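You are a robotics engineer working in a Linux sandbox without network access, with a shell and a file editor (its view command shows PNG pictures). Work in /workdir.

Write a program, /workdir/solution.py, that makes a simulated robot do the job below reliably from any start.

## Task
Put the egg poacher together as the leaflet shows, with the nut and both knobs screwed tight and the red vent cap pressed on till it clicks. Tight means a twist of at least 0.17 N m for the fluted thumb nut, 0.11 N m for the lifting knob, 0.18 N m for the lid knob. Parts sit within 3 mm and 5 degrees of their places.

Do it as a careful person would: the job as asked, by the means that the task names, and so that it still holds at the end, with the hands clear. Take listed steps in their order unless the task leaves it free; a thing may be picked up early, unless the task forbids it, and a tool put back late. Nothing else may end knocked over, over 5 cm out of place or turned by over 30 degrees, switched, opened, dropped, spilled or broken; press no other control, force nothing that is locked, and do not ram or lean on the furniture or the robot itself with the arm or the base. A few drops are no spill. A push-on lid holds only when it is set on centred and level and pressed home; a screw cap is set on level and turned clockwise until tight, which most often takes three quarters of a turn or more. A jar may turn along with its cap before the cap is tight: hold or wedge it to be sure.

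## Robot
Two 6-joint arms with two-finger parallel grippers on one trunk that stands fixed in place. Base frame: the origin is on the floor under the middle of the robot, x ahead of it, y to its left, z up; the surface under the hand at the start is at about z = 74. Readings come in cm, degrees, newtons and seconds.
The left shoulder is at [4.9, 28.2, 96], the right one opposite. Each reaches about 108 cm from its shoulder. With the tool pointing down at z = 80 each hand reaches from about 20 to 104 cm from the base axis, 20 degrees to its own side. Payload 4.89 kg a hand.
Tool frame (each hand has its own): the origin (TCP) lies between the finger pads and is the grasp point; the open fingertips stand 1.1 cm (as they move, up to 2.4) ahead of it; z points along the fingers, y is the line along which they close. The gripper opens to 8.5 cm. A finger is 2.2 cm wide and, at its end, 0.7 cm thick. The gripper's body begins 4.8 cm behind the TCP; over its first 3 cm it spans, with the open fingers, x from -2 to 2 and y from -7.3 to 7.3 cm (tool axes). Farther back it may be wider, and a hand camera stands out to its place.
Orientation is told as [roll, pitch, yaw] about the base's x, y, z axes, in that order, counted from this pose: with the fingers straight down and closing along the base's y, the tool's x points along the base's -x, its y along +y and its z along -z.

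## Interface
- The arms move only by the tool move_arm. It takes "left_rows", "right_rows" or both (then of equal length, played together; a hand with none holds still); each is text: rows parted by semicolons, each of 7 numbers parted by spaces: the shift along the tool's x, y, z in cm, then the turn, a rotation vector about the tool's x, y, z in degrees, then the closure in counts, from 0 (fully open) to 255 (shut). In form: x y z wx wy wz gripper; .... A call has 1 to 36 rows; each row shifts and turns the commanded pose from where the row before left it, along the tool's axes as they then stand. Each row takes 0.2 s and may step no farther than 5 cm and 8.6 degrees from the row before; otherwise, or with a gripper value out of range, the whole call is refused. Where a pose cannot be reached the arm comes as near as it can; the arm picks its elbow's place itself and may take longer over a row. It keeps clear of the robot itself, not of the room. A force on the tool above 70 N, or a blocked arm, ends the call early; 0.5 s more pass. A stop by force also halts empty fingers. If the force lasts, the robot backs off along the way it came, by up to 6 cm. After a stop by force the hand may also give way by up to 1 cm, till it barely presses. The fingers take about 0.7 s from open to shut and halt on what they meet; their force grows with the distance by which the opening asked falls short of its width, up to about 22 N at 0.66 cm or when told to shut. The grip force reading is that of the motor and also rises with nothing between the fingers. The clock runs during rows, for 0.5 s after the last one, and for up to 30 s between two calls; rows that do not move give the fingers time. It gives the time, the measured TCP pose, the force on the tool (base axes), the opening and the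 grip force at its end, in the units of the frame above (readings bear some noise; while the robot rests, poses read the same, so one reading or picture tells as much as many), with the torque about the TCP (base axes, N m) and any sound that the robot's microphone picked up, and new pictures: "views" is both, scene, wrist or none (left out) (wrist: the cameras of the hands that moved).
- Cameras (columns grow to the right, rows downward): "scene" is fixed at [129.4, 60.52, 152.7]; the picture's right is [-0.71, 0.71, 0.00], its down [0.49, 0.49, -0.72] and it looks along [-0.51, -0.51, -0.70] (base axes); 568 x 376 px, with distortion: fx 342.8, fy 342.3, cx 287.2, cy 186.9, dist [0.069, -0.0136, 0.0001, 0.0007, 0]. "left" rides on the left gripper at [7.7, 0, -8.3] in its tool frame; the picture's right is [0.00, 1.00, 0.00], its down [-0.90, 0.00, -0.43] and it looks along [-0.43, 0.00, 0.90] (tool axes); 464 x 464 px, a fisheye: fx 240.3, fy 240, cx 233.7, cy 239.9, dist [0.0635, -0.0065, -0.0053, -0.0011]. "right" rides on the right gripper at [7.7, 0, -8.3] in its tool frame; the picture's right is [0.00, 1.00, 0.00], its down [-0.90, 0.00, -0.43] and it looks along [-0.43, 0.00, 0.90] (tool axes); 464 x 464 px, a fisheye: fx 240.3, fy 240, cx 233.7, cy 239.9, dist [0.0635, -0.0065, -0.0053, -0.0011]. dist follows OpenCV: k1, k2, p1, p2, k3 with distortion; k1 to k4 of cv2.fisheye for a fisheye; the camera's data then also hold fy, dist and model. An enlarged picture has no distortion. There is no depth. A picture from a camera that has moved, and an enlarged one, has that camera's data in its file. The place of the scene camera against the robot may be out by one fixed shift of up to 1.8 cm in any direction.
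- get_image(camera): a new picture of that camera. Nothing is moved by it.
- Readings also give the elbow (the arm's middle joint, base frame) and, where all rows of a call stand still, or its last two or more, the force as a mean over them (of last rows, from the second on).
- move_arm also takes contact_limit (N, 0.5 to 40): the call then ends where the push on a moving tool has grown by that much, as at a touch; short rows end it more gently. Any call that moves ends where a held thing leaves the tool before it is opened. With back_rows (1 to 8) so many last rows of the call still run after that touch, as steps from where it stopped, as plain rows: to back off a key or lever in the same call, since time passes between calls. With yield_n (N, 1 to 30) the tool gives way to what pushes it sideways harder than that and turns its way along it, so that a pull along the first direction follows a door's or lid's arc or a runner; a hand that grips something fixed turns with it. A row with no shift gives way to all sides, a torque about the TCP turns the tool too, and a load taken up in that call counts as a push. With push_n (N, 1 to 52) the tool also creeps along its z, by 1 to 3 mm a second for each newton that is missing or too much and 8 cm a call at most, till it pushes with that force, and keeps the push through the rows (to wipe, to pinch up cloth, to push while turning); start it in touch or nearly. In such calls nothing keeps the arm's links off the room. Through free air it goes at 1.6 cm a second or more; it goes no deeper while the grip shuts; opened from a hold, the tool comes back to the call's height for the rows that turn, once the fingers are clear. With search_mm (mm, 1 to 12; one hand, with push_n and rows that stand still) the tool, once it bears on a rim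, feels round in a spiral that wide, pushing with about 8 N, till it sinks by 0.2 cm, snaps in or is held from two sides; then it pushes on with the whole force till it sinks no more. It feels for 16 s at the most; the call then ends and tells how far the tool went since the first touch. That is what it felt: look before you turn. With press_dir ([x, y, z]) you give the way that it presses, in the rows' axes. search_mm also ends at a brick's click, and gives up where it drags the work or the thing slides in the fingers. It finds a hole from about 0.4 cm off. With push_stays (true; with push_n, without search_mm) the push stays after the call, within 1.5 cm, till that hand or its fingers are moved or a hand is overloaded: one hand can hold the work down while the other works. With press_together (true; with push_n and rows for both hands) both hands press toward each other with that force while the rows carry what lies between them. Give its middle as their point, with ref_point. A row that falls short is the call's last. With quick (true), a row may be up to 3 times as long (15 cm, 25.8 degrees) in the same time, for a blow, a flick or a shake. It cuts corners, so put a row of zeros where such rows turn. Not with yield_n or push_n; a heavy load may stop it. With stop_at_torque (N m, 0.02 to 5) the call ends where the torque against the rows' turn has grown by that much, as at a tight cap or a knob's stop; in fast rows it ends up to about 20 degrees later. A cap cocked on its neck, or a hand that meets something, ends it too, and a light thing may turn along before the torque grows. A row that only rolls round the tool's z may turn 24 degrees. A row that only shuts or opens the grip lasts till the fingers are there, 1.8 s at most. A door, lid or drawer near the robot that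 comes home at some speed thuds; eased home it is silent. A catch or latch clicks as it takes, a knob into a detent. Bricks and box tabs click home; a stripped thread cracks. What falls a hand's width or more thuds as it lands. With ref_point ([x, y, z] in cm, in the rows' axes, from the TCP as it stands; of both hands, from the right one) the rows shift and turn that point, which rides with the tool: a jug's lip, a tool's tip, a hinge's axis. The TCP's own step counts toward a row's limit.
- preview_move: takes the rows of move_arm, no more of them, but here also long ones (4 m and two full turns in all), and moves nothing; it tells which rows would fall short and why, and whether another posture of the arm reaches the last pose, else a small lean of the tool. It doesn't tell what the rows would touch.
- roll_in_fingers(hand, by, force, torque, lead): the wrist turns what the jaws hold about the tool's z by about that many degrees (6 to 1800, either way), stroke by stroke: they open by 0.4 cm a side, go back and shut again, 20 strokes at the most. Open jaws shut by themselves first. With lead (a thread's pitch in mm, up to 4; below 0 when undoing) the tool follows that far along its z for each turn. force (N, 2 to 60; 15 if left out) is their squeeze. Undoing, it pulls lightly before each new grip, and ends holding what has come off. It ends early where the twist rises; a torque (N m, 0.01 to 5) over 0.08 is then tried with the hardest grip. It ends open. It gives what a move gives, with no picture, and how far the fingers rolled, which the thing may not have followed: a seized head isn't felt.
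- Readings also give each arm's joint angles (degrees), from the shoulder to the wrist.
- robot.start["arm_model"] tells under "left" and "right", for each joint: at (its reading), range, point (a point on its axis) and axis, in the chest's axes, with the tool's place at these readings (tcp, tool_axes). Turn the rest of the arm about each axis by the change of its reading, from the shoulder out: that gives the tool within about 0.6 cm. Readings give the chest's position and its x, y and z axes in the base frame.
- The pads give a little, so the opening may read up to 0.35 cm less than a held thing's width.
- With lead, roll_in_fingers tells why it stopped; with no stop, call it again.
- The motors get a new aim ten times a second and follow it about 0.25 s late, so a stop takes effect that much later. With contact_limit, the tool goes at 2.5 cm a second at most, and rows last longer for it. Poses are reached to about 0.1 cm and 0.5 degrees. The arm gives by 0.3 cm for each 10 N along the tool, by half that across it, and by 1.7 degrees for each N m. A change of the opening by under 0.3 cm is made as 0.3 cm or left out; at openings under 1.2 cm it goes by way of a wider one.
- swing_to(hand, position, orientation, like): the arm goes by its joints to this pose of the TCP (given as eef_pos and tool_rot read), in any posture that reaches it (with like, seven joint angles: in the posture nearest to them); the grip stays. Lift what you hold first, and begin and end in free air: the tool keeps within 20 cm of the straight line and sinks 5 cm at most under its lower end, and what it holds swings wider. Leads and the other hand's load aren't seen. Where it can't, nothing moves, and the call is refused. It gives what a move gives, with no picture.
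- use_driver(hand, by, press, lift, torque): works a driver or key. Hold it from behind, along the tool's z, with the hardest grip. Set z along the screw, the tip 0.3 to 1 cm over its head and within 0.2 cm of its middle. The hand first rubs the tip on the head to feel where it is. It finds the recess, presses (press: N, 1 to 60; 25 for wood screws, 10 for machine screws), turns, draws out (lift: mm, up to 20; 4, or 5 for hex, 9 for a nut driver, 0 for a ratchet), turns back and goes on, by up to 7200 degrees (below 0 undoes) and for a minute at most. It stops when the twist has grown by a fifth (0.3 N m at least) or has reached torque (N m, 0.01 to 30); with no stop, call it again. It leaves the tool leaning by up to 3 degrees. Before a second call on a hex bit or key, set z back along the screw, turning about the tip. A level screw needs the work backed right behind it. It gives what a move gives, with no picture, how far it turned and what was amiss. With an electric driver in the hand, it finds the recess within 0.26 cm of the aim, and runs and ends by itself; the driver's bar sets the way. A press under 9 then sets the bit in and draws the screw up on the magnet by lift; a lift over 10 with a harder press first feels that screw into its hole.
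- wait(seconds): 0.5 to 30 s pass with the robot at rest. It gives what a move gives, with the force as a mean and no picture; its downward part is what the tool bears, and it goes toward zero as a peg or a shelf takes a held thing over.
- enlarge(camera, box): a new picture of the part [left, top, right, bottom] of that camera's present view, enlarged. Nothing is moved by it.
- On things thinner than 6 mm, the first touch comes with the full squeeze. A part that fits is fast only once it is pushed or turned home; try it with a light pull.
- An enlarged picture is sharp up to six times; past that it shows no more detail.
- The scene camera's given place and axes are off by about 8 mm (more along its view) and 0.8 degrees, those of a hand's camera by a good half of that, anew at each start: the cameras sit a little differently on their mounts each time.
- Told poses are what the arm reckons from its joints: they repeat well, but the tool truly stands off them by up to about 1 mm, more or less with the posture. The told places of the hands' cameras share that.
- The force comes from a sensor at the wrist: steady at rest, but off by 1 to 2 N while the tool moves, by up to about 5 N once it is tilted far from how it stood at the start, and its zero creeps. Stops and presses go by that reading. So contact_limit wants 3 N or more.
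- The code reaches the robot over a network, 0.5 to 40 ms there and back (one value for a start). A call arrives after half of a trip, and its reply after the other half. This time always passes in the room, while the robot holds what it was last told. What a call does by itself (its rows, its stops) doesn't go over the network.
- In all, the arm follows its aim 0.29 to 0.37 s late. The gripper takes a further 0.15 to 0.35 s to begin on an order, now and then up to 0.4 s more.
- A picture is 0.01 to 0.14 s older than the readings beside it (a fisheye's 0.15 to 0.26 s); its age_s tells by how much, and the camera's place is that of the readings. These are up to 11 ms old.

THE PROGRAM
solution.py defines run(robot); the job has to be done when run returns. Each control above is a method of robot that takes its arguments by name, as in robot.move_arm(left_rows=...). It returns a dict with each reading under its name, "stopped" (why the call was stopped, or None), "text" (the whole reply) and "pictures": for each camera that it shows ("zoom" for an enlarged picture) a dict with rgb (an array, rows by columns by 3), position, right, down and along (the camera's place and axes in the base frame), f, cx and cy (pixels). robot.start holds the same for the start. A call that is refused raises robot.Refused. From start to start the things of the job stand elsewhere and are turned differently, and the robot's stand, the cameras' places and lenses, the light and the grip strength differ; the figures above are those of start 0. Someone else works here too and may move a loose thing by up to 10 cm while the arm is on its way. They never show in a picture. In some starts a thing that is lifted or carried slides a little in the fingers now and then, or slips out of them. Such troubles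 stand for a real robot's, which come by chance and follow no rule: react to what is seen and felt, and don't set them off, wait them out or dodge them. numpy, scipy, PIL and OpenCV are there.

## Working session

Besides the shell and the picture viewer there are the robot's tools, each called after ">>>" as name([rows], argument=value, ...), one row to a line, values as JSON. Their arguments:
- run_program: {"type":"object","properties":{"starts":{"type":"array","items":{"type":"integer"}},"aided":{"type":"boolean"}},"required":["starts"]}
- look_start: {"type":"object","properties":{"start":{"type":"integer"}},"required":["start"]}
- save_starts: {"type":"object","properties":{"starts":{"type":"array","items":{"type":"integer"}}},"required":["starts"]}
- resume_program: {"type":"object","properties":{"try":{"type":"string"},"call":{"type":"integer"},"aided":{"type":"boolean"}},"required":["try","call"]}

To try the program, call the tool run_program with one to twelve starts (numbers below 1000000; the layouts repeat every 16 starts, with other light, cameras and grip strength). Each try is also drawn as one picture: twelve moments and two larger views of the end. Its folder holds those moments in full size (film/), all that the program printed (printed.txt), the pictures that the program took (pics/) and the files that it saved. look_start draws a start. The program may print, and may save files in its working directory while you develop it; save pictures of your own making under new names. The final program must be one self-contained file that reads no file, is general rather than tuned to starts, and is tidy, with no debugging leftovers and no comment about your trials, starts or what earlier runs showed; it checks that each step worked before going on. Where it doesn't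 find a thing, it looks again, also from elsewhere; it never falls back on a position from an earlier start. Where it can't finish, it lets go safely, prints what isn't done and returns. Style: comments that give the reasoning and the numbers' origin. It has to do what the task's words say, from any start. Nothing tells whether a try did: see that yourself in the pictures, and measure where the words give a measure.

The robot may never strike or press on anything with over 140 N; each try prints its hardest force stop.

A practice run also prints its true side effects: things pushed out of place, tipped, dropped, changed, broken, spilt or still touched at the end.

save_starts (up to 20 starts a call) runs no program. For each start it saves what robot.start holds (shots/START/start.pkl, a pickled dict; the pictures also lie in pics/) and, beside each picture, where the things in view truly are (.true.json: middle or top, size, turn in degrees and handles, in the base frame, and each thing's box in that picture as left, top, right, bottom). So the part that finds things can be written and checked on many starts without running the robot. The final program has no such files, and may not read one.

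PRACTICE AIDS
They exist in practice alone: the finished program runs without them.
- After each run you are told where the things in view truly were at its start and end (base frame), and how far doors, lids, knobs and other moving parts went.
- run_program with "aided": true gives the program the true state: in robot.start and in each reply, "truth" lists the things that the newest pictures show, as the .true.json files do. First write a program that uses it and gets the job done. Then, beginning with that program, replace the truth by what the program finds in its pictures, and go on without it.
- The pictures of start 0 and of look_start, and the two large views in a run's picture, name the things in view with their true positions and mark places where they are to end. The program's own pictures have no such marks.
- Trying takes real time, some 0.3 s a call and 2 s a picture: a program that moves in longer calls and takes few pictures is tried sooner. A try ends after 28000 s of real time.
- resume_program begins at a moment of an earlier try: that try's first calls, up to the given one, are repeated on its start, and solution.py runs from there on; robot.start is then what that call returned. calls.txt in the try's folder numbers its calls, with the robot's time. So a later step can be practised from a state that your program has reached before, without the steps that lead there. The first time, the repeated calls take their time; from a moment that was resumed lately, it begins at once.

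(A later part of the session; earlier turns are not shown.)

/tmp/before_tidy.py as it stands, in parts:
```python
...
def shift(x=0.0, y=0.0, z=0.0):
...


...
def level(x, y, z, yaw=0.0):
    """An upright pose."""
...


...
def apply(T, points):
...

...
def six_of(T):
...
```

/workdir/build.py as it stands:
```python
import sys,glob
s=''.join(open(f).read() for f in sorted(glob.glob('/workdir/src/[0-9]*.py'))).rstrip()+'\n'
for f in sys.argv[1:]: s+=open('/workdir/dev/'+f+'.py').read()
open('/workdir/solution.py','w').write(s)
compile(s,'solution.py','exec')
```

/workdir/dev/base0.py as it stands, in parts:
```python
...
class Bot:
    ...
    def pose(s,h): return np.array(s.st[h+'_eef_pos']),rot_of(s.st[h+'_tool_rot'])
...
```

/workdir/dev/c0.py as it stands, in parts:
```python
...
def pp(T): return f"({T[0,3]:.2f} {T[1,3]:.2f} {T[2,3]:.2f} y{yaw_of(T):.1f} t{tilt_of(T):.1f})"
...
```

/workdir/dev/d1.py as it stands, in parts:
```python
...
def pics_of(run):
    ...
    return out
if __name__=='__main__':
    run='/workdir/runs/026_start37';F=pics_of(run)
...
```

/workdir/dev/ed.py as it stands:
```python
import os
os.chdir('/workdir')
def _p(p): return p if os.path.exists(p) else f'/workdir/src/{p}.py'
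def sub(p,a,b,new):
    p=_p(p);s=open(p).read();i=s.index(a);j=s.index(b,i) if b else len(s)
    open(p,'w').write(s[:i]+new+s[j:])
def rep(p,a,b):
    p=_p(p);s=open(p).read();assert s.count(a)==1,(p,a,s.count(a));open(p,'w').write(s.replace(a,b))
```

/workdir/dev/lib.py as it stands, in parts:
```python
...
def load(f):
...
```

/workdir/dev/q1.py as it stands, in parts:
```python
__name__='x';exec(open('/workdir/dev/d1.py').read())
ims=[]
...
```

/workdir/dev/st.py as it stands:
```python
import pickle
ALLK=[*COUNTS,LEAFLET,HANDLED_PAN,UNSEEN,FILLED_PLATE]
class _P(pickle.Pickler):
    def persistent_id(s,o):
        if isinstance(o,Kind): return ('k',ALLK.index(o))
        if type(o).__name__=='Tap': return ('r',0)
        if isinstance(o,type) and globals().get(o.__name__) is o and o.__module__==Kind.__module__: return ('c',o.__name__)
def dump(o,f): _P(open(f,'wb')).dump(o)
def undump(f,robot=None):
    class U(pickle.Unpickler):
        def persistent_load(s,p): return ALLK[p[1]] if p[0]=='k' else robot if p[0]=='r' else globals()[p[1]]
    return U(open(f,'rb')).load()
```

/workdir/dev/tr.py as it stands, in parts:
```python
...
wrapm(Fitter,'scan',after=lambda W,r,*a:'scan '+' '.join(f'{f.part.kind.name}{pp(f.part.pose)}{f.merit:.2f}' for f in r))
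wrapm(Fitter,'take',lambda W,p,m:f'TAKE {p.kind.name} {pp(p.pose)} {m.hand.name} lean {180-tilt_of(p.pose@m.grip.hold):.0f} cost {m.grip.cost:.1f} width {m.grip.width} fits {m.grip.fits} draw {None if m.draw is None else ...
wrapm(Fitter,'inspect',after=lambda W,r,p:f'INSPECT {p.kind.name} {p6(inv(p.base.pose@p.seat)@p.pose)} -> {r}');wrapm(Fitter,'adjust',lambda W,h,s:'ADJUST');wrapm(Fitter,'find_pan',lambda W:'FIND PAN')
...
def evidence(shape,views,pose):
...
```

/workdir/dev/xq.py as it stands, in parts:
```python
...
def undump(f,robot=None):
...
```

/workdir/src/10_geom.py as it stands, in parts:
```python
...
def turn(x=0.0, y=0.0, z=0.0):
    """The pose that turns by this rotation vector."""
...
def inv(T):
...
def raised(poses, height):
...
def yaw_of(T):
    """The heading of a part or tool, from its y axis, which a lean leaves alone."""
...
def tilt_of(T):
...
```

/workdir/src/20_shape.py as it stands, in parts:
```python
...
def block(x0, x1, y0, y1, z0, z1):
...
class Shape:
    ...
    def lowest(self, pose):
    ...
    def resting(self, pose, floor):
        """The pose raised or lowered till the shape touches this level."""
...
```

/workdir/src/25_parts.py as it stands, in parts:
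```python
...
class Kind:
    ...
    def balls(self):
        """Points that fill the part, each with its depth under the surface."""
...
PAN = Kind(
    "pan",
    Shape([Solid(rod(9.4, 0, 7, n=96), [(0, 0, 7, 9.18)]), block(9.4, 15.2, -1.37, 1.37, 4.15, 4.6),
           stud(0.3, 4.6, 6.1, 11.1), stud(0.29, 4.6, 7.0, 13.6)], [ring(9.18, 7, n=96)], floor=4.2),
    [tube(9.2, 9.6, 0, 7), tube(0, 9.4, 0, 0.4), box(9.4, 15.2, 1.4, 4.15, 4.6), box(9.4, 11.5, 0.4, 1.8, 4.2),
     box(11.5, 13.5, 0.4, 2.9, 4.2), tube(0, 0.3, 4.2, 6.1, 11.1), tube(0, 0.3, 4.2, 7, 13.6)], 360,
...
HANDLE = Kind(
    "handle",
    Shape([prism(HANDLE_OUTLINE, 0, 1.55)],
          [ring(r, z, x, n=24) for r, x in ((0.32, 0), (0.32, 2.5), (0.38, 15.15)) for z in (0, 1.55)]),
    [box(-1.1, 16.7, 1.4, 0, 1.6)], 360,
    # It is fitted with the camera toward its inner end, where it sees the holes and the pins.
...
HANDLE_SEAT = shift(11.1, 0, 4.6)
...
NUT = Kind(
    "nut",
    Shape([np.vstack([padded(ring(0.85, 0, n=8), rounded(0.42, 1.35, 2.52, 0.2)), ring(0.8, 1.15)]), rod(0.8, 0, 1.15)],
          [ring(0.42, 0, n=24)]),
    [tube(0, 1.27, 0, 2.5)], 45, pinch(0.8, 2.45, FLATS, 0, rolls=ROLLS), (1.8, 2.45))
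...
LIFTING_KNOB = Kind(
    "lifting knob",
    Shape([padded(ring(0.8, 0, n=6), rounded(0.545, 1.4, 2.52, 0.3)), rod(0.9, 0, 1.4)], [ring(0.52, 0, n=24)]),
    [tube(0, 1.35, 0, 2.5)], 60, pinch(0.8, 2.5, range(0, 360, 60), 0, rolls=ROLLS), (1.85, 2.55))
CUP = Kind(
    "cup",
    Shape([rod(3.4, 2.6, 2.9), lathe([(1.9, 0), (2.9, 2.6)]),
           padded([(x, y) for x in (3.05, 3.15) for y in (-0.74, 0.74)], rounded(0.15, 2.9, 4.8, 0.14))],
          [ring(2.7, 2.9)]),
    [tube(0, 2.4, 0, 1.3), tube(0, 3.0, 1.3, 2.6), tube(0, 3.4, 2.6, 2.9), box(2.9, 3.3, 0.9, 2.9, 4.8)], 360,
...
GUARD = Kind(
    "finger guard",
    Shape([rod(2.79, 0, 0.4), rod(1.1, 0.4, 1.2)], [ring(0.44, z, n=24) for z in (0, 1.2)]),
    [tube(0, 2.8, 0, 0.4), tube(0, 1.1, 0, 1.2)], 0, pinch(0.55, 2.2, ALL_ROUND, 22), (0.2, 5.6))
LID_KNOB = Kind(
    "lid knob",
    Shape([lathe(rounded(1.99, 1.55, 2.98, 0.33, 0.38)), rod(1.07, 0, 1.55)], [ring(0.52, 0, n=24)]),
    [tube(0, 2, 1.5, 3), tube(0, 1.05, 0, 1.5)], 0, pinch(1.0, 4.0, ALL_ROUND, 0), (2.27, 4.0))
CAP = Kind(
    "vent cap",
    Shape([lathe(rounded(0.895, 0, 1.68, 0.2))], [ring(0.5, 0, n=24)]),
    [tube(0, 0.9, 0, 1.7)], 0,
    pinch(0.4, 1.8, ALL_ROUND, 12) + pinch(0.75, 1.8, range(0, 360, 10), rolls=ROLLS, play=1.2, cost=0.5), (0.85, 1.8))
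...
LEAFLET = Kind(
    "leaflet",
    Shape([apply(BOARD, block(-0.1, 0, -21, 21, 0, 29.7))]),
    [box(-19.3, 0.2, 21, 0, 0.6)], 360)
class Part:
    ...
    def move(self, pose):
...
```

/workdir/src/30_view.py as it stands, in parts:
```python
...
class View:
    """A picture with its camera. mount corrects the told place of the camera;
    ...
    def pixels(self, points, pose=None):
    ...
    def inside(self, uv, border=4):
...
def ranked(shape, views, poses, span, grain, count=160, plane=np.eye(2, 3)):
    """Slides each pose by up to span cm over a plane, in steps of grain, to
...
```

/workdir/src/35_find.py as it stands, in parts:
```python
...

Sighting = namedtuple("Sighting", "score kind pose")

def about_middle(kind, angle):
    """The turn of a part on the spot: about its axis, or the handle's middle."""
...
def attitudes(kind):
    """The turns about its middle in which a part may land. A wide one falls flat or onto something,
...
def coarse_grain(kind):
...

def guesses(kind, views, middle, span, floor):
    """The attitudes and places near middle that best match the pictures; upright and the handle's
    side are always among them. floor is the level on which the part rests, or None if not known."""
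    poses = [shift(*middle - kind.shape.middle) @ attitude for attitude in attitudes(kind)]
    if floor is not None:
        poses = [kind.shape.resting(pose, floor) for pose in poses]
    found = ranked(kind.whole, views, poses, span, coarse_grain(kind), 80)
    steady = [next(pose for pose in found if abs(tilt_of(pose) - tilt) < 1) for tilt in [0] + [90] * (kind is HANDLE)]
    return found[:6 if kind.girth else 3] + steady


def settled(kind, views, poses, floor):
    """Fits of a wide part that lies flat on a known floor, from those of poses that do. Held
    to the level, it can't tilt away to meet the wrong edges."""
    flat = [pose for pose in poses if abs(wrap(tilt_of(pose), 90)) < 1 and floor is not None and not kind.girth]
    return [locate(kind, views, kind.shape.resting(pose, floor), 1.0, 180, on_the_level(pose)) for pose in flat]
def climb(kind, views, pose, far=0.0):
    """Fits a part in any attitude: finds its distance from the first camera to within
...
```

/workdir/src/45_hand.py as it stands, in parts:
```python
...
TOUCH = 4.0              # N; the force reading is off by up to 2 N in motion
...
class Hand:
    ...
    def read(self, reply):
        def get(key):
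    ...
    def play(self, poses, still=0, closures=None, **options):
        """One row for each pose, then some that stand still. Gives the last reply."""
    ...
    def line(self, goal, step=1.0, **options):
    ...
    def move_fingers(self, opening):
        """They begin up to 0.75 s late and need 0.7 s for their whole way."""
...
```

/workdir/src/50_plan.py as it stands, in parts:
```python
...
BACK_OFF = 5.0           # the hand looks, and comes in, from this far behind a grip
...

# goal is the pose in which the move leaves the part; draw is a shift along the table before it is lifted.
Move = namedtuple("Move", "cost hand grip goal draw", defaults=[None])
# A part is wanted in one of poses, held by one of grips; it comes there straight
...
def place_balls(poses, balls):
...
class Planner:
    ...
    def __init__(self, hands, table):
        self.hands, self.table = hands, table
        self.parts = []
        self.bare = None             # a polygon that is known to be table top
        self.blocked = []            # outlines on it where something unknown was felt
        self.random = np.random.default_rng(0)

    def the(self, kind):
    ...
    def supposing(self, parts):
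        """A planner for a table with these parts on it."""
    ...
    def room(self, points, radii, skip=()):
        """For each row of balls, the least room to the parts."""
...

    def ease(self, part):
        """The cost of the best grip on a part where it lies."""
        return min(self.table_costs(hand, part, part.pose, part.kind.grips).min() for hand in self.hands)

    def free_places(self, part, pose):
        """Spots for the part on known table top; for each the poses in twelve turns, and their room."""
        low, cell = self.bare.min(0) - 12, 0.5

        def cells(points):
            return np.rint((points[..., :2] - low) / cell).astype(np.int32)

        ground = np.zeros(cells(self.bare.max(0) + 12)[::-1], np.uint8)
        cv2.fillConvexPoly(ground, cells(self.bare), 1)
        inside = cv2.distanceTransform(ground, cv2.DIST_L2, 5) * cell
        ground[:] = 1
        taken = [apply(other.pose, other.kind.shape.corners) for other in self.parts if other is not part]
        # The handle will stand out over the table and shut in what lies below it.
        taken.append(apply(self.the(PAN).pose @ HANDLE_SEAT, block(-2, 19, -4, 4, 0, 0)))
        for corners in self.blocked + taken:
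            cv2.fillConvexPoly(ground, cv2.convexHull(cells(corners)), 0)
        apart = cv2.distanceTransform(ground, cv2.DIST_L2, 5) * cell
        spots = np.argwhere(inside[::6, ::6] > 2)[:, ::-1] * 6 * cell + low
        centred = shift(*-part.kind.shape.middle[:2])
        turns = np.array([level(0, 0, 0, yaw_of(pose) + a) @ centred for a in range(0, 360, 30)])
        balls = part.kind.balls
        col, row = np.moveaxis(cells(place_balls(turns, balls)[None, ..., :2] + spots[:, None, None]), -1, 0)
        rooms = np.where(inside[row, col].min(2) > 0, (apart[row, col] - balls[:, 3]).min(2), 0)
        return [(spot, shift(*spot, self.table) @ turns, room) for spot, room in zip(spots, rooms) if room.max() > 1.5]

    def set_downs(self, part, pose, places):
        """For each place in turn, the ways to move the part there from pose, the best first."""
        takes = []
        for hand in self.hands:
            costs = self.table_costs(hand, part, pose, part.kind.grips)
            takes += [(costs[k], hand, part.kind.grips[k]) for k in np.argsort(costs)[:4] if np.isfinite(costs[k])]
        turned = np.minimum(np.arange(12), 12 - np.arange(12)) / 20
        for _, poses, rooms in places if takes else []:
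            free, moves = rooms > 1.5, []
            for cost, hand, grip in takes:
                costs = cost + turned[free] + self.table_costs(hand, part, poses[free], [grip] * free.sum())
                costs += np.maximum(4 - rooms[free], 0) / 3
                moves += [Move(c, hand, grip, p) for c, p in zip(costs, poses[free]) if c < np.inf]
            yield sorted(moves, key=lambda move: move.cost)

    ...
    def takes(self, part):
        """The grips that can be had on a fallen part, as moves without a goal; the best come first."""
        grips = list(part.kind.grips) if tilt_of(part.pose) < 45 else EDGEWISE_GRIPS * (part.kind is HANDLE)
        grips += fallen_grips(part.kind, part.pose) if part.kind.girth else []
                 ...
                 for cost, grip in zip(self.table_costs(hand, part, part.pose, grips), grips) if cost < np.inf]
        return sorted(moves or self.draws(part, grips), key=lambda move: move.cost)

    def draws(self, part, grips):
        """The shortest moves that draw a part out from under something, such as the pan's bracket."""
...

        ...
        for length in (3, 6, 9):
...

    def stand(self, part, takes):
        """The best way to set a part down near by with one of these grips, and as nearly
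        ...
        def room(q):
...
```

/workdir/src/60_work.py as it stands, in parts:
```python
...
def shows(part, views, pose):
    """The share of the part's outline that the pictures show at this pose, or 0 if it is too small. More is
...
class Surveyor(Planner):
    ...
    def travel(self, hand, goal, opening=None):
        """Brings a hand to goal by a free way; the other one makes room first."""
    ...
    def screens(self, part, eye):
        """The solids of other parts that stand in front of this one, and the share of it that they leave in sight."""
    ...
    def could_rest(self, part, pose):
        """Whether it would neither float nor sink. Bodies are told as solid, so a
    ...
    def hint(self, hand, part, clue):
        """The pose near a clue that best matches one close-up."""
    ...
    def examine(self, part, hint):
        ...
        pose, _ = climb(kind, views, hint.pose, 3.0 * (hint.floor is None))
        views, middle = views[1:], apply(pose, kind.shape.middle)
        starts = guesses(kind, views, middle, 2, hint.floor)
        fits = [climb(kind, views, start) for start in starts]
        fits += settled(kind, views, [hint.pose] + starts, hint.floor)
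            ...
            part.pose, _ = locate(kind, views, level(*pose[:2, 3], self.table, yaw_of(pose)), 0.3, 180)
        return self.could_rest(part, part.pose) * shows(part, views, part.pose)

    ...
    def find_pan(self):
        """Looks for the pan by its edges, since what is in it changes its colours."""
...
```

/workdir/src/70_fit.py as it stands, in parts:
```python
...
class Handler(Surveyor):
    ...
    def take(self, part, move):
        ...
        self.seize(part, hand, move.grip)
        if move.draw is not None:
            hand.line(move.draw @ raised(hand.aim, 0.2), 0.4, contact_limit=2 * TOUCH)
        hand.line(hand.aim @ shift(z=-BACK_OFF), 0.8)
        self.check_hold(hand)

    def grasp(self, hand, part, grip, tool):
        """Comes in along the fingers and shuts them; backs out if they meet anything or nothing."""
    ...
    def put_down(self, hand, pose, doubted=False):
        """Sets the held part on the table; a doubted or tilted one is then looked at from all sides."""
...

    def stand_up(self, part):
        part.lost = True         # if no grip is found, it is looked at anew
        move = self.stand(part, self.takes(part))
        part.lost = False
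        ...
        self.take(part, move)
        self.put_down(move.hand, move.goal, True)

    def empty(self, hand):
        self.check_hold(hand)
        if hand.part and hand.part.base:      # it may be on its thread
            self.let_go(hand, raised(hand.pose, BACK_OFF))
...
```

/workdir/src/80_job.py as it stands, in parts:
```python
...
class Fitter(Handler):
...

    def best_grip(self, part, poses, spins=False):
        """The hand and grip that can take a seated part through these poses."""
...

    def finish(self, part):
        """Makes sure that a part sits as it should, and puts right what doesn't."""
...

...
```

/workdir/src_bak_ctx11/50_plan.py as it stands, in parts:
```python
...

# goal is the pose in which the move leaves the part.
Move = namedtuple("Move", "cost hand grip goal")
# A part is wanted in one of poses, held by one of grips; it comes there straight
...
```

```bash
cd /workdir; grep -n -A24 "^hint (69.24 14.16" runs/062_start113/log.txt | cut -c1-170;  grep -B22 "^FOUND (68.2[79]" runs/062_start113/log.txt | grep -v "^  #" | cut -c1-150 | head -40
```

```text
75:hint (69.24 14.16 74.13 y12.4 t30.5) 1.04 (1s)
76-EXAMINE (69.24 14.16 74.13 y12.4 t30.5)
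77-  #196 t384.1 move_arm5  l p[74.79 17.23 84.69] r[0.0 -23.9 -151.3] F[0.0 -0.1 0.7] T[0.04 -0.06 -0.02] op8.53 
78-  #197 t384.1 enlarge {'camera': 'left', 'box': [185, 193, 296, 304]}  
79-  #198 t390.1 move_arm26  l p[64.89 17.33 84.61] r[0.2 -24.0 -31.2] F[0.8 1.6 0.2] T[-0.18 0.12 -0.06] op8.53 
80-  #199 t390.1 enlarge {'camera': 'left', 'box': [185, 190, 300, 305]}  
81-  #200 t396.9 move_arm30  l p[72.61 9.44 84.62] r[0.3 -24.0 118.7] F[-0.4 -1.8 -0.5] T[0.28 -0.03 -0.09] op8.53 
82-  #201 t396.9 enlarge {'camera': 'left', 'box': [180, 191, 295, 306]}  
83-    ev (69.00 14.03 74.24 y15.7 t40.0) -166 0.36
84-    ev (67.43 15.01 76.45 y-24.9 t138.6) -628 0.22
85-    ev (67.21 16.58 76.34 y18.5 t124.1) -953 0.09
86-    ev (68.07 13.50 75.00 y26.8 t79.7) -225 0.41
87-    ev (69.87 14.62 75.92 y57.9 t105.2) -368 0.31
88-    ev (69.99 13.57 75.33 y-43.7 t98.2) -608 0.22
89-    ev (70.19 14.29 75.84 y74.8 t105.6) -448 0.28
90-    ev (69.53 14.36 73.84 y14.6 t15.0) -185 0.34
91-see examine nut (69.03 14.04 74.23 y16.6 t38.8) moved [0.03 0.01 0.01 -0.17 -1.36 0.98] share 0.36
92-    ev (69.03 14.04 74.23 y16.6 t38.8) -129 0.38
93-EXAMINED 0 (69.03 14.04 74.23 y16.6 t38.8) fallen True (16s)
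94-  #202 t407.9 move_arm23  l p[61.25 13.25 86.42] r[0.0 -24.2 -1.0] F[1.0 1.0 -0.6] T[-0.09 0.12 -0.02] op8.53 
95-  #203 t407.9 enlarge {'camera': 'left', 'box': [154, 160, 328, 334]}  
96-hint (66.94 15.98 74.43 y0.7 t31.7) 0.48 (1s)
97-  #204 t411.8 move_arm11  l p[62.4 17.41 86.41] r[-0.2 -23.9 29.2] F[0.1 0.1 -0.7] T[0.05 -0.02 0.02] op8.53 
98-  #205 t411.8 enlarge {'camera': 'left', 'box': [154, 161, 327, 334]}  
99-hint (68.51 22.29 76.19 y14.9 t132.3) 0.57 (1s)
EXAMINED 0 (67.72 14.95 74.16 y-9.0 t13.0) fallen True (21s)
hint (68.61 13.61 74.82 y24.5 t62.7) 1.07 (2s)
EXAMINE (68.61 13.61 74.82 y24.5 t62.7)
    ev (68.26 13.23 74.67 y32.3 t71.1) 257 0.63
    ev (69.32 12.16 76.22 y-152.3 t119.6) -194 0.35
    ev (69.92 14.56 75.93 y53.6 t105.9) -243 0.36
    ev (67.99 12.81 76.27 y51.3 t123.1) -462 0.27
    ev (68.54 13.57 74.38 y2.2 t32.2) -290 0.25
    ev (69.63 12.81 76.34 y-99.7 t128.6) -329 0.29
    ev (69.94 13.08 74.79 y-15.1 t64.5) -155 0.34
    ev (69.20 13.90 73.71 y-18.8 t8.5) -246 0.26
see examine nut (68.27 13.23 74.66 y30.2 t70.9) moved [0.01 -0.00 0.00 -0.10 -0.26 -6.00] share 0.61
    ev (68.27 13.23 74.66 y30.2 t70.9) 293 0.66
EXAMINED 0.6610200629843863 (68.27 13.23 74.66 y30.2 t70.9) fallen True (17s)
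FOUND (68.27 13.23 74.66 y30.2 t70.9) (113s)
--
EXAMINED 0 (68.39 12.95 74.08 y-8.7 t31.9) fallen True (19s)
hint (68.48 13.47 74.72 y26.8 t64.9) 1.10 (2s)
EXAMINE (68.48 13.47 74.72 y26.8 t64.9)
    ev (68.30 13.27 74.64 y30.9 t69.1) 380 0.67
    ev (68.28 13.29 74.66 y30.8 t70.0) 395 0.69
    ev (68.65 14.05 74.58 y-9.6 t41.5) -451 0.24
    ev (69.50 12.15 76.50 y-111.5 t116.9) -327 0.26
    ev (68.70 13.35 74.54 y-6.3 t58.2) 34 0.47
    ev (68.57 13.44 74.59 y0.2 t35.1) -318 0.26
    ev (68.31 13.26 74.63 y32.1 t68.9) 338 0.65
    ev (69.39 14.14 73.87 y3.2 t11.4) -361 0.22
see examine nut (68.29 13.28 74.65 y31.2 t69.6) moved [0.02 -0.02 0.00 -0.59 -0.69 -0.51] share 0.58
    ev (68.29 13.28 74.65 y31.2 t69.6) 429 0.69
EXAMINED 0.6930036221499218 (68.29 13.28 74.65 y31.2 t69.6) fallen True (15s)
FOUND (68.29 13.28 74.65 y31.2 t69.6) (107s)
```

```bash
cd /workdir; cat > dev/n1.py <<'EOF'
exec(open('/workdir/dev/d1.py').read().split("if __name__")[0])
def cases(run,true_mid,near=3.5):
    F=pics_of(run);L=open(run+'/log.txt').read().split('\n');out=[]
    for i,l in enumerate(L):
        if l.startswith('EXAMINE ('):
            p=[float(x) for x in l[9:].split()[:3]];ns=[];
            for m in L[i+1:]:
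                if m.startswith(('EXAMINED','TROUBLE')): break
                if ' enlarge ' in m: ns.append((int(m.split()[0][1:]),'left' in m))
            if math.dist(p[:2],true_mid[:2])<near and len(ns)==3: out.append((l,m,[(F[n],lf) for n,lf in ns]))
    return out
def views(W,part,fs):
    vs=[]
    for f,lf in fs:
        h=W.hands[0 if lf else 1];v=View(load(f),h.mount)
        v0=json.load(open(f.replace('.png','.json')))
        # hand pose from the camera's place: zooms keep the place but not the axes
        vs.append(v);v.blinds=W.screens(part,v.pose[:3,3])[0]
    return vs
if __name__=='__main__':
    run='/workdir/runs/062_start113';W=undump(run+'/state_1166.pkl');nut=W.the(NUT);true=nut.pose.copy();tm=nut.middle
    for l,m,fs in cases(run,tm)[:14]:
        nut.pose=true;vs=views(W,nut,fs)
        ok=[v.inside(v.pixels(tm),20) for v in vs]
        p,s=climb(NUT,vs,true);e=evidence(NUT.whole,vs,p)
        print(l[8:],m[9:14],ok,'| from truth',pp(p),round(e[0]),round(e[1],2),flush=True)
EOF
python3 dev/n1.py
```

```text
(69.24 14.16 74.13 y12.4 t30.5) 0 (69 [np.True_, np.True_, np.True_] | from truth (68.24 13.24 74.65 y30.0 t70.6) 280 0.69
(68.16 15.01 75.33 y-0.2 t90.4) 0 (66 [np.True_, np.True_, np.True_] | from truth (68.27 13.26 74.68 y28.9 t69.1) 548 0.71
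(69.16 14.17 74.29 y12.3 t35.2) 0.491 [np.True_, np.True_, np.True_] | from truth (68.23 13.27 74.63 y28.5 t70.4) 250 0.66
(68.15 13.29 75.34 y4.6 t89.9) 0 (66 [np.True_, np.True_, np.True_] | from truth (68.27 13.26 74.68 y31.9 t68.7) 641 0.76
(67.81 16.83 76.08 y-11.6 t112.9) 0 (67 [np.True_, np.True_, np.True_] | from truth (68.22 13.30 74.70 y34.1 t69.8) 247 0.69
(68.71 13.68 74.75 y23.1 t59.3) 0 (67 [np.True_, np.True_, np.True_] | from truth (68.27 13.27 74.68 y30.4 t70.6) 350 0.81
(68.26 12.88 75.13 y-0.1 t94.1) 0 (67 [np.True_, np.True_, np.True_] | from truth (68.28 13.24 74.64 y30.9 t70.7) 508 0.69
(69.13 14.15 74.30 y14.3 t36.4) 0.453 [np.True_, np.True_, np.True_] | from truth (68.23 13.24 74.66 y29.4 t70.6) 287 0.69
(69.79 11.40 75.73 y1.8 t109.8) 0.464 [np.True_, np.True_, np.True_] | from truth (68.43 13.26 74.56 y30.0 t69.1) 617 0.65
(67.69 16.87 76.13 y-17.7 t115.9) 0 (67 [np.True_, np.True_, np.True_] | from truth (68.29 13.26 74.65 y24.1 t69.4) 374 0.67
(68.61 13.61 74.82 y24.5 t62.7) 0.661 [np.True_, np.True_, np.True_] | from truth (68.27 13.23 74.66 y29.9 t70.9) 291 0.66
(68.48 13.47 74.72 y26.8 t64.9) 0.693 [np.True_, np.True_, np.True_] | from truth (68.29 13.28 74.66 y31.7 t70.2) 356 0.67
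(68.47 13.47 74.80 y26.5 t66.8) 0.635 [np.True_, np.True_, np.True_] | from truth (68.29 13.27 74.65 y30.5 t69.3) 330 0.65
(69.85 14.17 74.65 y14.5 t34.6) 0.715 [np.True_, np.True_, np.True_] | from truth (68.12 13.02 74.56 y31.3 t72.4) 128 0.63
```

```bash
cd /workdir; cat > /tmp/a.py <<'EOF'
exec(open('/workdir/dev/n1.py').read().split("if __name__")[0])
for k in (NUT,LIFTING_KNOB,LID_KNOB,CAP,CUP,GUARD):
    ts=np.arange(0,181,2)
    for ax in 'xy':
        h=np.array([-k.shape.lowest(k.shape.about_middle(**{ax:t})) for t in ts])
        print(k.name,ax,[int(t) for t,a,b,c in zip(ts[1:],h,h[1:],h[2:]) if b<a and b<=c])
run='/workdir/runs/062_start113';W=undump(run+'/state_1166.pkl');nut=W.the(NUT);true=nut.pose.copy();tm=nut.middle
def att(tilts,n):
    return [level(0,0,0,w)@NUT.shape.about_middle(y=t) for t in tilts for w in np.arange(0,360,360/n)]
for l,m,fs in cases(run,tm)[:12]:
    nut.pose=true;vs=views(W,nut,fs);mid=tm+[.5,-.7,0];out=[]
    for name,A,cnt in (('old',attitudes(NUT),80),('st16',att((70,95),16),80),('st24',att((70,95),24),80),('st24c',att((70,95),24),160)):
        t=time.time()
        poses=[NUT.shape.resting(shift(*mid-NUT.shape.middle)@a,W.table) for a in A]
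        f=ranked(NUT.whole,vs,poses,2,coarse_grain(NUT),cnt)
        r=[i for i,p in enumerate(f) if p[:3,2]@true[:3,2]>.93 and math.dist(apply(p,NUT.shape.middle),tm)<.5]
        out.append(f'{name} {r[:2]} {time.time()-t:.1f}s')
    print(l[8:],*out,flush=True)
EOF
python3 /tmp/a.py
```

```text
Traceback (most recent call last):
  File "/tmp/a.py", line 1, in <module>
    exec(open('/workdir/dev/n1.py').read().split("if __name__")[0])
    ~~~~^^^^^^^^^^^^^^^^^^^^^^^^^^^^^^^^^^^^^^^^^^^^^^^^^^^^^^^^^^^
  File "<string>", line 1
    exec(open('/workdir/dev/d1.py').read().split("
                                                 ^
SyntaxError: unterminated string literal (detected at line 1)
```

```bash
cd /workdir; sed -i '1s/.*/exec(open("\/workdir\/dev\/d1.py").read().split("if "+"__name__")[0])/' dev/n1.py; python3 /tmp/a.py
```

```text
nut x [72]
nut y [72]
lifting knob x [76]
lifting knob y [72]
lid knob x [64]
lid knob y [64]
vent cap x [90]
vent cap y [90]
cup x [60, 144]
cup y [60]
finger guard x []
finger guard y []
(69.24 14.16 74.13 y12.4 t30.5) old [6, 38] 0.8s st16 [0, 8] 0.5s st24 [0, 1] 0.6s st24c [0, 1] 1.0s
(68.16 15.01 75.33 y-0.2 t90.4) old [2, 41] 0.7s st16 [2] 0.4s st24 [2, 4] 0.6s st24c [1, 4] 0.9s
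(69.16 14.17 74.29 y12.3 t35.2) old [11, 33] 0.8s st16 [0, 9] 0.5s st24 [0, 1] 0.6s st24c [0, 1] 1.5s
(68.15 13.29 75.34 y4.6 t89.9) old [3, 36] 0.7s st16 [1] 0.4s st24 [4, 12] 0.6s st24c [3, 14] 1.0s
(67.81 16.83 76.08 y-11.6 t112.9) old [11] 0.7s st16 [2] 0.4s st24 [1, 6] 0.6s st24c [1] 0.8s
(68.71 13.68 74.75 y23.1 t59.3) old [24] 0.8s st16 [0, 12] 0.5s st24 [0, 3] 0.6s st24c [0, 2] 1.0s
(68.26 12.88 75.13 y-0.1 t94.1) old [9] 0.9s st16 [0] 0.5s st24 [0, 2] 0.7s st24c [1, 2] 1.1s
(69.13 14.15 74.30 y14.3 t36.4) old [9, 41] 0.8s st16 [0, 4] 0.4s st24 [0, 1] 0.6s st24c [0, 1] 1.0s
(69.79 11.40 75.73 y1.8 t109.8) old [14] 0.9s st16 [1, 19] 0.5s st24 [4, 6] 0.7s st24c [5, 6] 1.1s
(67.69 16.87 76.13 y-17.7 t115.9) old [12] 0.7s st16 [3, 21] 0.4s st24 [3, 24] 0.5s st24c [5, 33] 0.8s
(68.61 13.61 74.82 y24.5 t62.7) old [12, 28] 1.0s st16 [0, 5] 0.4s st24 [0, 1] 0.6s st24c [0, 1] 0.9s
(68.48 13.47 74.72 y26.8 t64.9) old [12, 16] 0.9s st16 [0, 3] 0.5s st24 [0, 2] 0.7s st24c [0, 3] 1.1s
```

```bash
cd /workdir; cat > /tmp/p.py <<'EOF'
exec(open('/workdir/dev/ed.py').read())
s=open('/workdir/src/50_plan.py').read()
a=s.index('    def draws(self');b=s.index('    def stand(self')
s=s[:a]+'''    def uncovering(self, part):
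        """By how far the pan is to be turned if a small part lies under its handle, else 0.
        25 degrees take even the bracket 5 cm away, and are less than anything may be turned."""
        pan = self.the(PAN)
        x, y, z = apply(inv(pan.pose), part.middle)
        if part.kind.girth and pan.riders and 9 < x < 29 and abs(y) < part.kind.shape.radius + 2 and z < 4:
            around = self.supposing([other for other in self.parts if other.loose or other.kind is LEAFLET])
            for angle in math.copysign(1, y) * np.array([-25, 25, -15]):
                poses = np.array([pan.pose @ turn(z=a) @ HANDLE_SEAT for a in np.linspace(0, angle, 6)])
                if around.room(place_balls(poses, HANDLE.balls), HANDLE.balls[:, 3]).min() > 0.3:
                    return angle
        return 0

'''+s[b:]
open('/workdir/src/50_plan.py','w').write(s)
rep('50_plan','sorted(moves or self.draws(part, grips), key','sorted(moves, key')
rep('50_plan','''# goal is the pose in which the move leaves the part; draw is a shift along the table before it is lifted.
Move = namedtuple("Move", "cost hand grip goal draw", defaults=[None])''','''# goal is the pose in which the move leaves the part.
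Move = namedtuple("Move", "cost hand grip goal")''')
rep('70_fit','''        if move.draw is not None:
            hand.line(move.draw @ raised(hand.aim, 0.2), 0.4, contact_limit=2 * TOUCH)
''','')
s=open('/workdir/src/80_job.py').read()
a=s.index('    def best_grip(self');b=s.index('    def finish(self')
bg=s[a:b];open('/workdir/src/80_job.py','w').write(s[:a]+s[b:])
rep('50_plan','    def ease(self, part):',bg+'    def ease(self, part):')
rep('70_fit','''    def stand_up(self, part):
        part.lost = True         # if no grip is found, it is looked at anew
''','''    def turn_pan(self, angle):
        """Turns the pan on the spot by its handle, which even without the nut sits snugly on two pins."""
        pan, handle = self.the(PAN), self.the(HANDLE)
        turns = np.array([pan.pose @ turn(z=a) @ inv(pan.pose) for a in np.linspace(0, angle, 26)])
        hand, grip = self.best_grip(handle, turns[::5] @ handle.pose)
        tools = turns @ handle.pose @ grip.hold
        self.travel(hand, tools[0] @ shift(z=-BACK_OFF), grip.opening)
        self.grasp(hand, handle, grip, tools[0])
        hand.play(tools, still=1, contact_limit=4 * TOUCH)
        pan.move(hand.pose @ inv(tools[0]) @ pan.pose)
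        pan.move(level(*pan.pose[:2, 3], self.table, yaw_of(pan.pose)))
        hand.move_fingers(grip.opening)
        hand.line(hand.aim @ shift(z=-BACK_OFF), 0.8)
        self.find_pan()

    def stand_up(self, part):
        """Sets a fallen part on a free spot. If the pan has to be turned off it, that is turned back."""
        if angle := self.uncovering(part):
            self.turn_pan(angle)
        part.lost = True         # if no grip is found, it is looked at anew
''')
rep('70_fit','''        self.put_down(move.hand, move.goal, True)

    def empty''','''        self.put_down(move.hand, move.goal, True)
        if angle:
            self.turn_pan(-angle)

    def empty''')
rep('60_work','''        views, middle = views[1:], apply(pose, kind.shape.middle)
        starts = guesses(kind, views, middle, 2, hint.floor)
''','''        views, middle = views[1:], apply(pose if hint.floor is None else hint.pose, kind.shape.middle)
        starts = guesses(kind, views, middle, 2.5, hint.floor)
''')
rep('60_work','''        return self.could_rest(part, part.pose) * shows(''','''        part.fallen |= bool(self.uncovering(part))
        return self.could_rest(part, part.pose) * shows(''')
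rep('35_find','''def guesses(kind, views, middle, span, floor):
    """The attitudes and places near middle that best match the pictures; upright and the handle's
    side are always among them. floor is the level on which the part rests, or None if not known."""
    poses = [shift(*middle - kind.shape.middle) @ attitude for attitude in attitudes(kind)]
    if floor is not None:
        poses = [kind.shape.resting(pose, floor) for pose in poses]
    found = ranked(kind.whole, views, poses, span, coarse_grain(kind), 80)
    steady = [next(pose for pose in found if abs(tilt_of(pose) - tilt) < 1) for tilt in [0] + [90] * (kind is HANDLE)]
    return found[:6 if kind.girth else 3] + steady
''','''def guesses(kind, views, middle, span, floor):
    """The attitudes and places near middle that best match the pictures; those in which the part can rest
    by itself are always among them. floor is the level on which it rests, or None if not known."""
    def best(turns):
        poses = [shift(*middle - kind.shape.middle) @ attitude for attitude in turns]
        if floor is not None:
            poses = [kind.shape.resting(pose, floor) for pose in poses]
        return ranked(kind.whole, views, poses, span, coarse_grain(kind), 80) if poses else []

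    found = best(attitudes(kind))
    steady = [next(pose for pose in found if abs(tilt_of(pose) - tilt) < 1) for tilt in [0] + [90] * (kind is HANDLE)]
    lying = best([turn(z=way) @ kind.shape.about_middle(y=tilt)
                  for tilt in SIDE_TILTS.get(kind, ()) for way in range(0, 360, 20)])
    return found[:6 if kind.girth else 3] + steady + lying[:4]
''')
rep('35_find','''Sighting = namedtuple(''','''# The tilts at which a small part rests on its side: on head and foot, or on the rim of its head.
SIDE_TILTS = {NUT: (71, 95), LIFTING_KNOB: (74, 96), LID_KNOB: (64,), CAP: (90,)}

Sighting = namedtuple(''')
EOF
python3 /tmp/p.py; sed -i "s/ draw {None if m.draw is None else m.draw\[:2,3\].round(1)}//" dev/tr.py; echo "wrapm(Fitter,'turn_pan',lambda W,a:f'TURN PAN {a}',lambda W,r,a:f'pan now {pp(W.the(PAN).pose)}')" >> dev/tr.py; cat dev/xa.py; echo; echo "ATTEMPTS=4" > dev/xb.py; grep -n "def level" -A6 src/10_geom.py; grep -n "def yaw_of" -A6 src/10_geom.py; python3 build.py hook st tr xq xb; sed -n 1,16p src/35_find.py
```

```text
ATTEMPTS=7

22:def level(x, y, z, yaw=0.0):
23-    """An upright pose."""
24-    c, s = math.cos(math.radians(yaw)), math.sin(math.radians(yaw))
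25-    return np.array([[c, -s, 0, x], [s, c, 0, y], [0, 0, 1, z], [0, 0, 0, 1.0]])
26-
27-
28-def tool_pose(point, yaw, lean=0.0):
61:def yaw_of(T):
62-    """The heading of a part or tool, from its y axis, which a lean leaves alone."""
63-    return math.degrees(math.atan2(-T[0, 1], T[1, 1]))
64-
65-
66-def tilt_of(T):
67-    return math.degrees(math.acos(np.clip(T[2, 2], -1, 1)))
# ----------------------------------------------------------------------------
# Finding parts: first by colour and size from above, then by their edges
# ----------------------------------------------------------------------------

# Redness and yellowness against those of the wooden table, as View.tones measures them.
HUES = {"table": (0, 0), "grey": (-0.31, -0.12), "yellow": (-0.12, 0.37), "blue": (-0.74, -0.45), "red": (0.82, -0.09)}
HUE_OF = {CUP: "yellow", LIFTING_KNOB: "blue", CAP: "red"}
CELL = 0.3               # cm; the side of a square of the map from above
GRAIN = 0.15             # the wood is up to this much lighter or darker than its mean, as a logarithm
WIDEST_LOOK = 48         # degrees from straight down; farther out the parts' sides hide their tops

# The tilts at which a small part rests on its side: on head and foot, or on the rim of its head.
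SIDE_TILTS = {NUT: (71, 95), LIFTING_KNOB: (74, 96), LID_KNOB: (64,), CAP: (90,)}

Sighting = namedtuple("Sighting", "score kind pose")
```

```bash
cd /workdir; cat > /tmp/p.py <<'EOF'
exec(open('/workdir/dev/ed.py').read())
rep('70_fit','''        pan.move(hand.pose @ inv(tools[0]) @ pan.pose)
        pan.move(level(*pan.pose[:2, 3], self.table, yaw_of(pan.pose)))
''','''        turned = hand.pose @ inv(tools[0]) @ pan.pose
        pan.move(level(*turned[:2, 3], self.table, yaw_of(turned)))
''')
EOF
python3 /tmp/p.py; echo "ATTEMPTS=3" > dev/xb.py; python3 build.py hook st tr xq xb; cat > /tmp/a.py <<'EOF'
exec(open('/workdir/dev/c0.py').read())
W=undump('/workdir/runs/062_start113/state_1166.pkl');nut=W.the(NUT);pan=W.the(PAN);nut.lost=False
a=W.uncovering(nut);print(a);handle=W.the(HANDLE)
turns = np.array([pan.pose @ turn(z=a) @ inv(pan.pose) for a in np.linspace(0, a, 26)])
hand, grip = W.best_grip(handle, turns[::5] @ handle.pose);print(hand.name,six_of(grip.hold).round(1))
pan.move(turns[-1]@pan.pose);mv=W.takes(nut);m=W.stand(nut,mv);print(len(mv),m.cost,pp(m.goal),m.grip.width)
EOF
python3 /tmp/a.py
```

```text
25.0
left [  7.5   0.    2.7   0.  180.    0. ]
482 1.9146109328563703 (72.75 15.94 73.98 y-149.8 t0.0) 2.45
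```

>>> resume_program(try="046_start113", call=183)

```text
start 113: the program ran to its end; ended at 809 s after 197 calls; force stops 0; side effects: none; picture: runs/063_start113/film.png
truly, at the start (base frame, cm): poacher pan middle [69.0, 2.8, 77.5], turned 90.0 degrees; pan handle middle [82.5, 28.3, 74.8], turned -26.0 degrees; three-armed trivet middle [40.6, 35.6, 76.9], turned 91.0 degrees; cup plate middle [53.3, -34.4, 74.9], turned -77.0 degrees; poaching cup middle [66.1, 19.5, 76.4], turned -180.0 degrees; poaching cup middle [63.5, 32.4, 76.4], turned -81.0 degrees; poaching cup middle [71.1, 48.9, 76.4], turned -65.0 degrees; poaching cup middle [52.1, 52.3, 76.4], turned 41.0 degrees; poacher lid middle [83.3, -25.4, 77.4], turned -49.0 degrees; finger guard middle [59.7, -16.2, 74.6], turned 89.0 degrees; fluted thumb nut middle [88.3, 13.0, 75.2], turned 138.0 degrees; lifting knob middle [82.5, 40.1, 75.2], turned -172.0 degrees; lid knob middle [71.1, -45.3, 75.5], turned -76.0 degrees; vent cap middle [72.3, 37.1, 74.8], turned 174.0 degrees; leaflet middle [40.4, 2.5, 87.3], turned 92.0 degrees
truly, at the end (base frame, cm): poacher pan middle [69.0, 2.9, 77.5], turned 90.0 degrees; pan handle middle [69.1, 19.0, 79.4], turned 89.0 degrees; three-armed trivet middle [40.6, 35.6, 76.9], turned 91.0 degrees; cup plate middle [53.3, -34.4, 74.9], turned -77.0 degrees; poaching cup middle [57.7, 19.0, 76.4], turned -177.0 degrees; poaching cup middle [63.1, 42.4, 76.4], turned -80.0 degrees; poaching cup middle [71.1, 48.9, 76.4], turned -65.0 degrees; poaching cup middle [52.1, 52.3, 76.4], turned 41.0 degrees; poacher lid middle [83.3, -25.4, 77.4], turned -49.0 degrees; finger guard middle [59.7, -16.2, 74.6], turned 89.0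 degrees; fluted thumb nut middle [69.0, 13.7, 81.4], turned 138.0 degrees; lifting knob middle [82.5, 40.1, 75.2], turned -172.0 degrees; lid knob middle [71.1, -45.3, 75.5], turned -76.0 degrees; vent cap middle [72.3, 37.1, 74.8], turned 174.0 degrees
assembled
```

```bash
cd /workdir; grep -v "^  #\|^    ev\|see settled\|^CLUES" runs/063_start113/log.txt | cut -c1-160 | head -80; grep -A12 "TURN PAN" runs/063_start113/log.txt | grep "^  #" | cut -c1-200 | head -12
```

```text
FIND nut
hint (69.37 23.09 75.45 y4.6 t99.0) 0.96 (2s)
hint (62.12 39.38 76.66 y118.7 t128.9) 0.92 (2s)
hint (65.57 17.65 74.94 y-3.1 t68.5) 0.90 (2s)
hint (65.71 17.81 74.54 y-0.3 t59.2) 0.79 (2s)
hint (77.44 -1.09 76.61 y-13.6 t127.3) 0.49 (8s)
hint (75.34 -0.58 77.42 y-4.0 t49.3) 0.55 (8s)
hint (69.72 1.75 81.78 y7.4 t49.9) 0.20 (4s)
EXAMINE (69.37 23.09 75.45 y4.6 t99.0)
see examine nut (68.56 21.95 75.99 y-18.9 t128.3) moved [-0.24 0.28 0.00 -0.05 -0.50 12.82] share 0.13
EXAMINED 0 (68.56 21.95 75.99 y-18.9 t128.3) fallen True (21s)
EXAMINE (65.57 17.65 74.94 y-3.1 t68.5)
see examine nut (67.75 16.99 73.80 y8.6 t15.6) moved [0.03 -0.02 0.01 -0.77 -0.77 0.07] share 0.21
EXAMINED 0 (67.75 16.99 73.80 y8.6 t15.6) fallen True (28s)
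EXAMINE (65.71 17.81 74.54 y-0.3 t59.2)
see examine nut (69.47 16.87 75.36 y-1.1 t89.8) moved [0.02 0.06 0.01 -0.67 0.17 -0.51] share 0.13
EXAMINED 0 (69.47 16.87 75.36 y-1.1 t89.8) fallen True (27s)
hint (69.23 14.20 74.50 y14.1 t39.7) 1.05 (3s)
EXAMINE (69.23 14.20 74.50 y14.1 t39.7)
see examine nut (68.24 13.24 74.67 y45.4 t71.0) moved [0.00 0.00 0.01 0.02 -0.09 0.98] share 0.53
EXAMINED 0.6286160650421164 (68.24 13.24 74.67 y45.4 t71.0) fallen True (21s)
FOUND (68.24 13.24 74.67 y45.4 t71.0) (139s)
TURN PAN 25.0
FIND PAN
see find_pan pan (68.22 -0.09 73.98 y112.6 t0.0) moved [-0.00 0.16 0.00 0.00 0.00 80.86] share 0.81
see find_pan pan (68.65 -0.01 73.98 y112.7 t0.0) moved [-0.09 -0.43 0.00 0.00 0.00 0.03] share 0.60
pan now (68.65 -0.01 73.98 y112.7 t0.0) (28s)
STAND 484 takes, cost 1.9 (72.75 15.94 73.98 y-104.6 t0.0) (2s)
TAKE nut (68.24 13.24 74.67 y45.4 t71.0) left lean 12 cost 0.6 width 2.45 fits False
see seize nut (68.28 13.21 74.67 y47.1 t71.0) moved [-0.01 -0.04 0.01 -1.53 0.58 0.56] share 0.62
see seize nut (68.26 13.26 74.67 y47.0 t71.0) moved [0.03 0.04 0.02 0.13 -0.05 -0.05] share 0.88
hold vs grip [-0.03 0.04 -0.02 0.10 -0.10 -0.01] bias [-0.00 0.00 0.01 -0.05 -0.10 0.01] share 0.90 (13s)
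PUT nut (72.75 15.94 73.98 y-104.6 t0.0) left lean 59
slid 0.10 hold vs grip [0.04 -0.01 0.00 0.10 -0.01 -0.31] (1s)
LOWERED nut left -0.01 push 1.0 (7s)
TURN PAN -25.0
FIND PAN
see find_pan pan (68.68 0.02 73.98 y88.9 t0.0) moved [-0.00 -0.11 0.00 0.00 0.00 63.12] share 0.87
see find_pan pan (69.09 0.12 73.98 y90.0 t0.0) moved [0.10 -0.41 0.00 0.00 0.00 1.15] share 0.68
pan now (69.09 0.12 73.98 y90.0 t0.0) (26s)
FIND nut
hint (61.67 40.16 75.94 y137.9 t120.2) 0.82 (1s)
hint (72.87 14.52 74.31 y-1.1 t52.7) 1.10 (2s)
hint (71.07 14.83 79.69 y-56.1 t79.6) 0.91 (2s)
hint (69.59 17.54 75.52 y-1.0 t97.5) 0.82 (2s)
hint (68.88 46.04 76.41 y119.0 t127.2) 0.73 (2s)
hint (74.95 -1.73 76.01 y49.4 t91.9) 0.20 (8s)
hint (73.29 -1.23 80.43 y50.7 t87.6) 0.20 (11s)
hint (73.24 -3.00 83.50 y45.0 t92.9) 0.20 (11s)
EXAMINE (72.87 14.52 74.31 y-1.1 t52.7)
see examine nut (72.86 16.01 73.98 y-12.8 t0.0) moved [0.00 -0.01 0.00 0.00 0.00 1.61] share 0.69
EXAMINED 0.7579972884234261 (72.86 16.01 73.98 y-12.8 t0.0) fallen False (28s)
FOUND (72.86 16.01 73.98 y-12.8 t0.0) (69s)
STEP 1 nut call 257 t 581.9
TAKE nut (72.86 16.01 73.98 y-12.8 t0.0) left lean 17 cost 0.7 width 2.45 fits False
see seize nut (72.82 16.02 73.98 y-13.1 t0.0) moved [-0.05 -0.01 0.00 0.00 0.00 -0.30] share 0.74
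see seize nut (72.80 16.05 73.98 y-13.5 t0.0) moved [-0.03 0.03 0.00 0.00 0.00 -0.37] share 0.86
hold vs grip [0.02 -0.06 0.00 0.11 -0.10 -0.35] bias [0.00 0.00 -0.00 0.03 -0.06 0.00] share 0.87 (17s)
PUT nut (78.75 21.94 73.98 y-12.8 t0.0) left lean 17
slid 0.01 hold vs grip [0.03 -0.05 0.01 0.11 -0.12 -0.34] (1s)
LOWERED nut left 0.00 push 1.2 (7s)
see put_down nut (78.75 21.91 73.98 y-13.2 t0.0) moved [-0.01 -0.03 0.00 0.00 0.00 -0.29] share 0.73
TAKE nut (78.75 21.91 73.98 y-13.2 t0.0) left lean 0 cost 0.0 width 2.45 fits True
see seize nut (78.79 21.93 73.98 y-13.3 t0.0) moved [0.04 0.03 0.00 0.00 0.00 -0.02] share 0.73
see seize nut (78.75 21.98 73.98 y-13.5 t0.0) moved [-0.06 0.04 0.00 0.00 0.00 -0.20] share 0.79
hold vs grip [-0.04 -0.06 0.01 0.00 0.10 -0.27] bias [0.03 0.02 -0.03 0.02 -0.04 0.00] share 0.83 (9s)
slid 0.03 hold vs grip [-0.05 -0.06 -0.02 -0.00 -0.08 -0.25] (0s)
see insert pan (68.98 0.39 73.98 y89.5 t0.0) moved [0.27 0.11 0.00 0.00 0.00 -0.59] share 0.59
STUD [-0.11 -0.24] (1s)
LOWERED nut left 0.58 push -1.8 (4s)
STARTED True (9s)
SCREW
TIGHTEN zero 0.0
TIGHT False (23s)
TIGHTEN zero 0.01
TIGHT True (8s)
see see_seated pan (68.86 0.27 73.98 y89.2 t0.0) moved [-0.12 0.13 0.00 0.00 0.00 -0.23] share 0.62
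see see_seated nut (68.93 13.74 80.18 y91.9 t0.0) moved [-0.13 0.11 0.00 0.00 0.00 2.63] share 0.74
INSPECT nut [-0.13 0.11 0.00 0.00 0.00 2.63] -> None (5s)
CLEAR
  #202 t440.8 move_arm19  l p[68.98 18.58 86.29] r[-0.2 -0.1 89.6] F[-0.2 0.2 -0.8] T[-0.01 -0.02 0.0] op4.15 
  #203 t442.1 move_arm3  l p[68.98 18.57 85.26] r[-0.2 -0.1 89.6] F[-0.2 0.6 0.1] T[-0.09 -0.03 0.01] op4.15 
  #204 t444.6 move_arm8 {'contact_limit': 6.0} l p[69.0 18.58 81.28] r[0.0 0.1 89.6] F[0.4 0.5 0.5] T[-0.05 0.06 -0.01] op4.15 
  #205 t446.9 move_arm5  l p[68.99 18.59 81.29] r[0.1 0.2 89.6] F[0.1 0.8 0.7] T[-0.07 0.09 -0.01] op2.57 
  #206 t453.1 move_arm27 {'contact_limit': 16.0} l p[61.3 17.04 81.34] r[0.1 0.1 114.4] F[1.6 3.5 3.3] T[0.01 0.09 -0.02] op2.57 
  #207 t455.2 move_arm5  l p[61.22 16.97 81.25] r[0.1 0.1 114.4] F[0.0 0.6 -0.2] T[-0.07 0.0 0.01] op4.15 
  #208 t457.3 move_arm7  l p[61.22 16.98 86.22] r[0.1 0.1 114.4] F[0.0 0.3 -0.5] T[-0.03 0.0 -0.01] op4.15 
  #209 t463.1 move_arm25  l p[62.57 6.05 98.06] r[0.1 -0.1 -32.1] F[0.4 0.3 -0.3] T[-0.04 0.07 -0.01] op8.53 
  #210 t463.1 get_image {'camera': 'left'}  
  #211 t463.1 enlarge {'camera': 'left', 'box': [40, 29, 411, 400]}  
  #229 t510.4 move_arm25  l p[61.49 16.91 86.33] r[0.2 0.3 113.2] F[0.3 0.5 0.0] T[-0.07 0.06 0.01] op4.09 
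  #230 t511.7 move_arm3  l p[61.48 16.89 85.29] r[0.1 0.0 113.2] F[0.1 0.4 0.1] T[-0.04 0.02 0.0] op4.09 
```

```bash
cd /workdir; cat > /tmp/p.py <<'EOF'
exec(open('/workdir/dev/ed.py').read())
rep('70_fit','''        if angle := self.uncovering(part):
            self.turn_pan(angle)
''','''        if angle := self.uncovering(part):
            self.blocked.append(self.under_handle())
            self.turn_pan(angle)
''')
rep('50_plan','''        # The handle will stand out over the table and shut in what lies below it.
        taken.append(apply(self.the(PAN).pose @ HANDLE_SEAT, block(-2, 19, -4, 4, 0, 0)))
        for corners in self.blocked + taken:''','''        for corners in self.blocked + taken + [self.under_handle()]:''')
rep('50_plan','''    def free_places(self''','''    def under_handle(self):
        """The fitted handle stands out over this piece of the table, and shuts in what lies there."""
        return apply(self.the(PAN).pose @ HANDLE_SEAT, block(-2, 19, -4, 4, 0, 0))

    def free_places(self''')
rep('50_plan','''# outlines on it where something unknown was felt''','''# outlines on it where nothing is to be set down''')
EOF
python3 /tmp/p.py; python3 build.py hook st tr
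```

```text
(no output)
```

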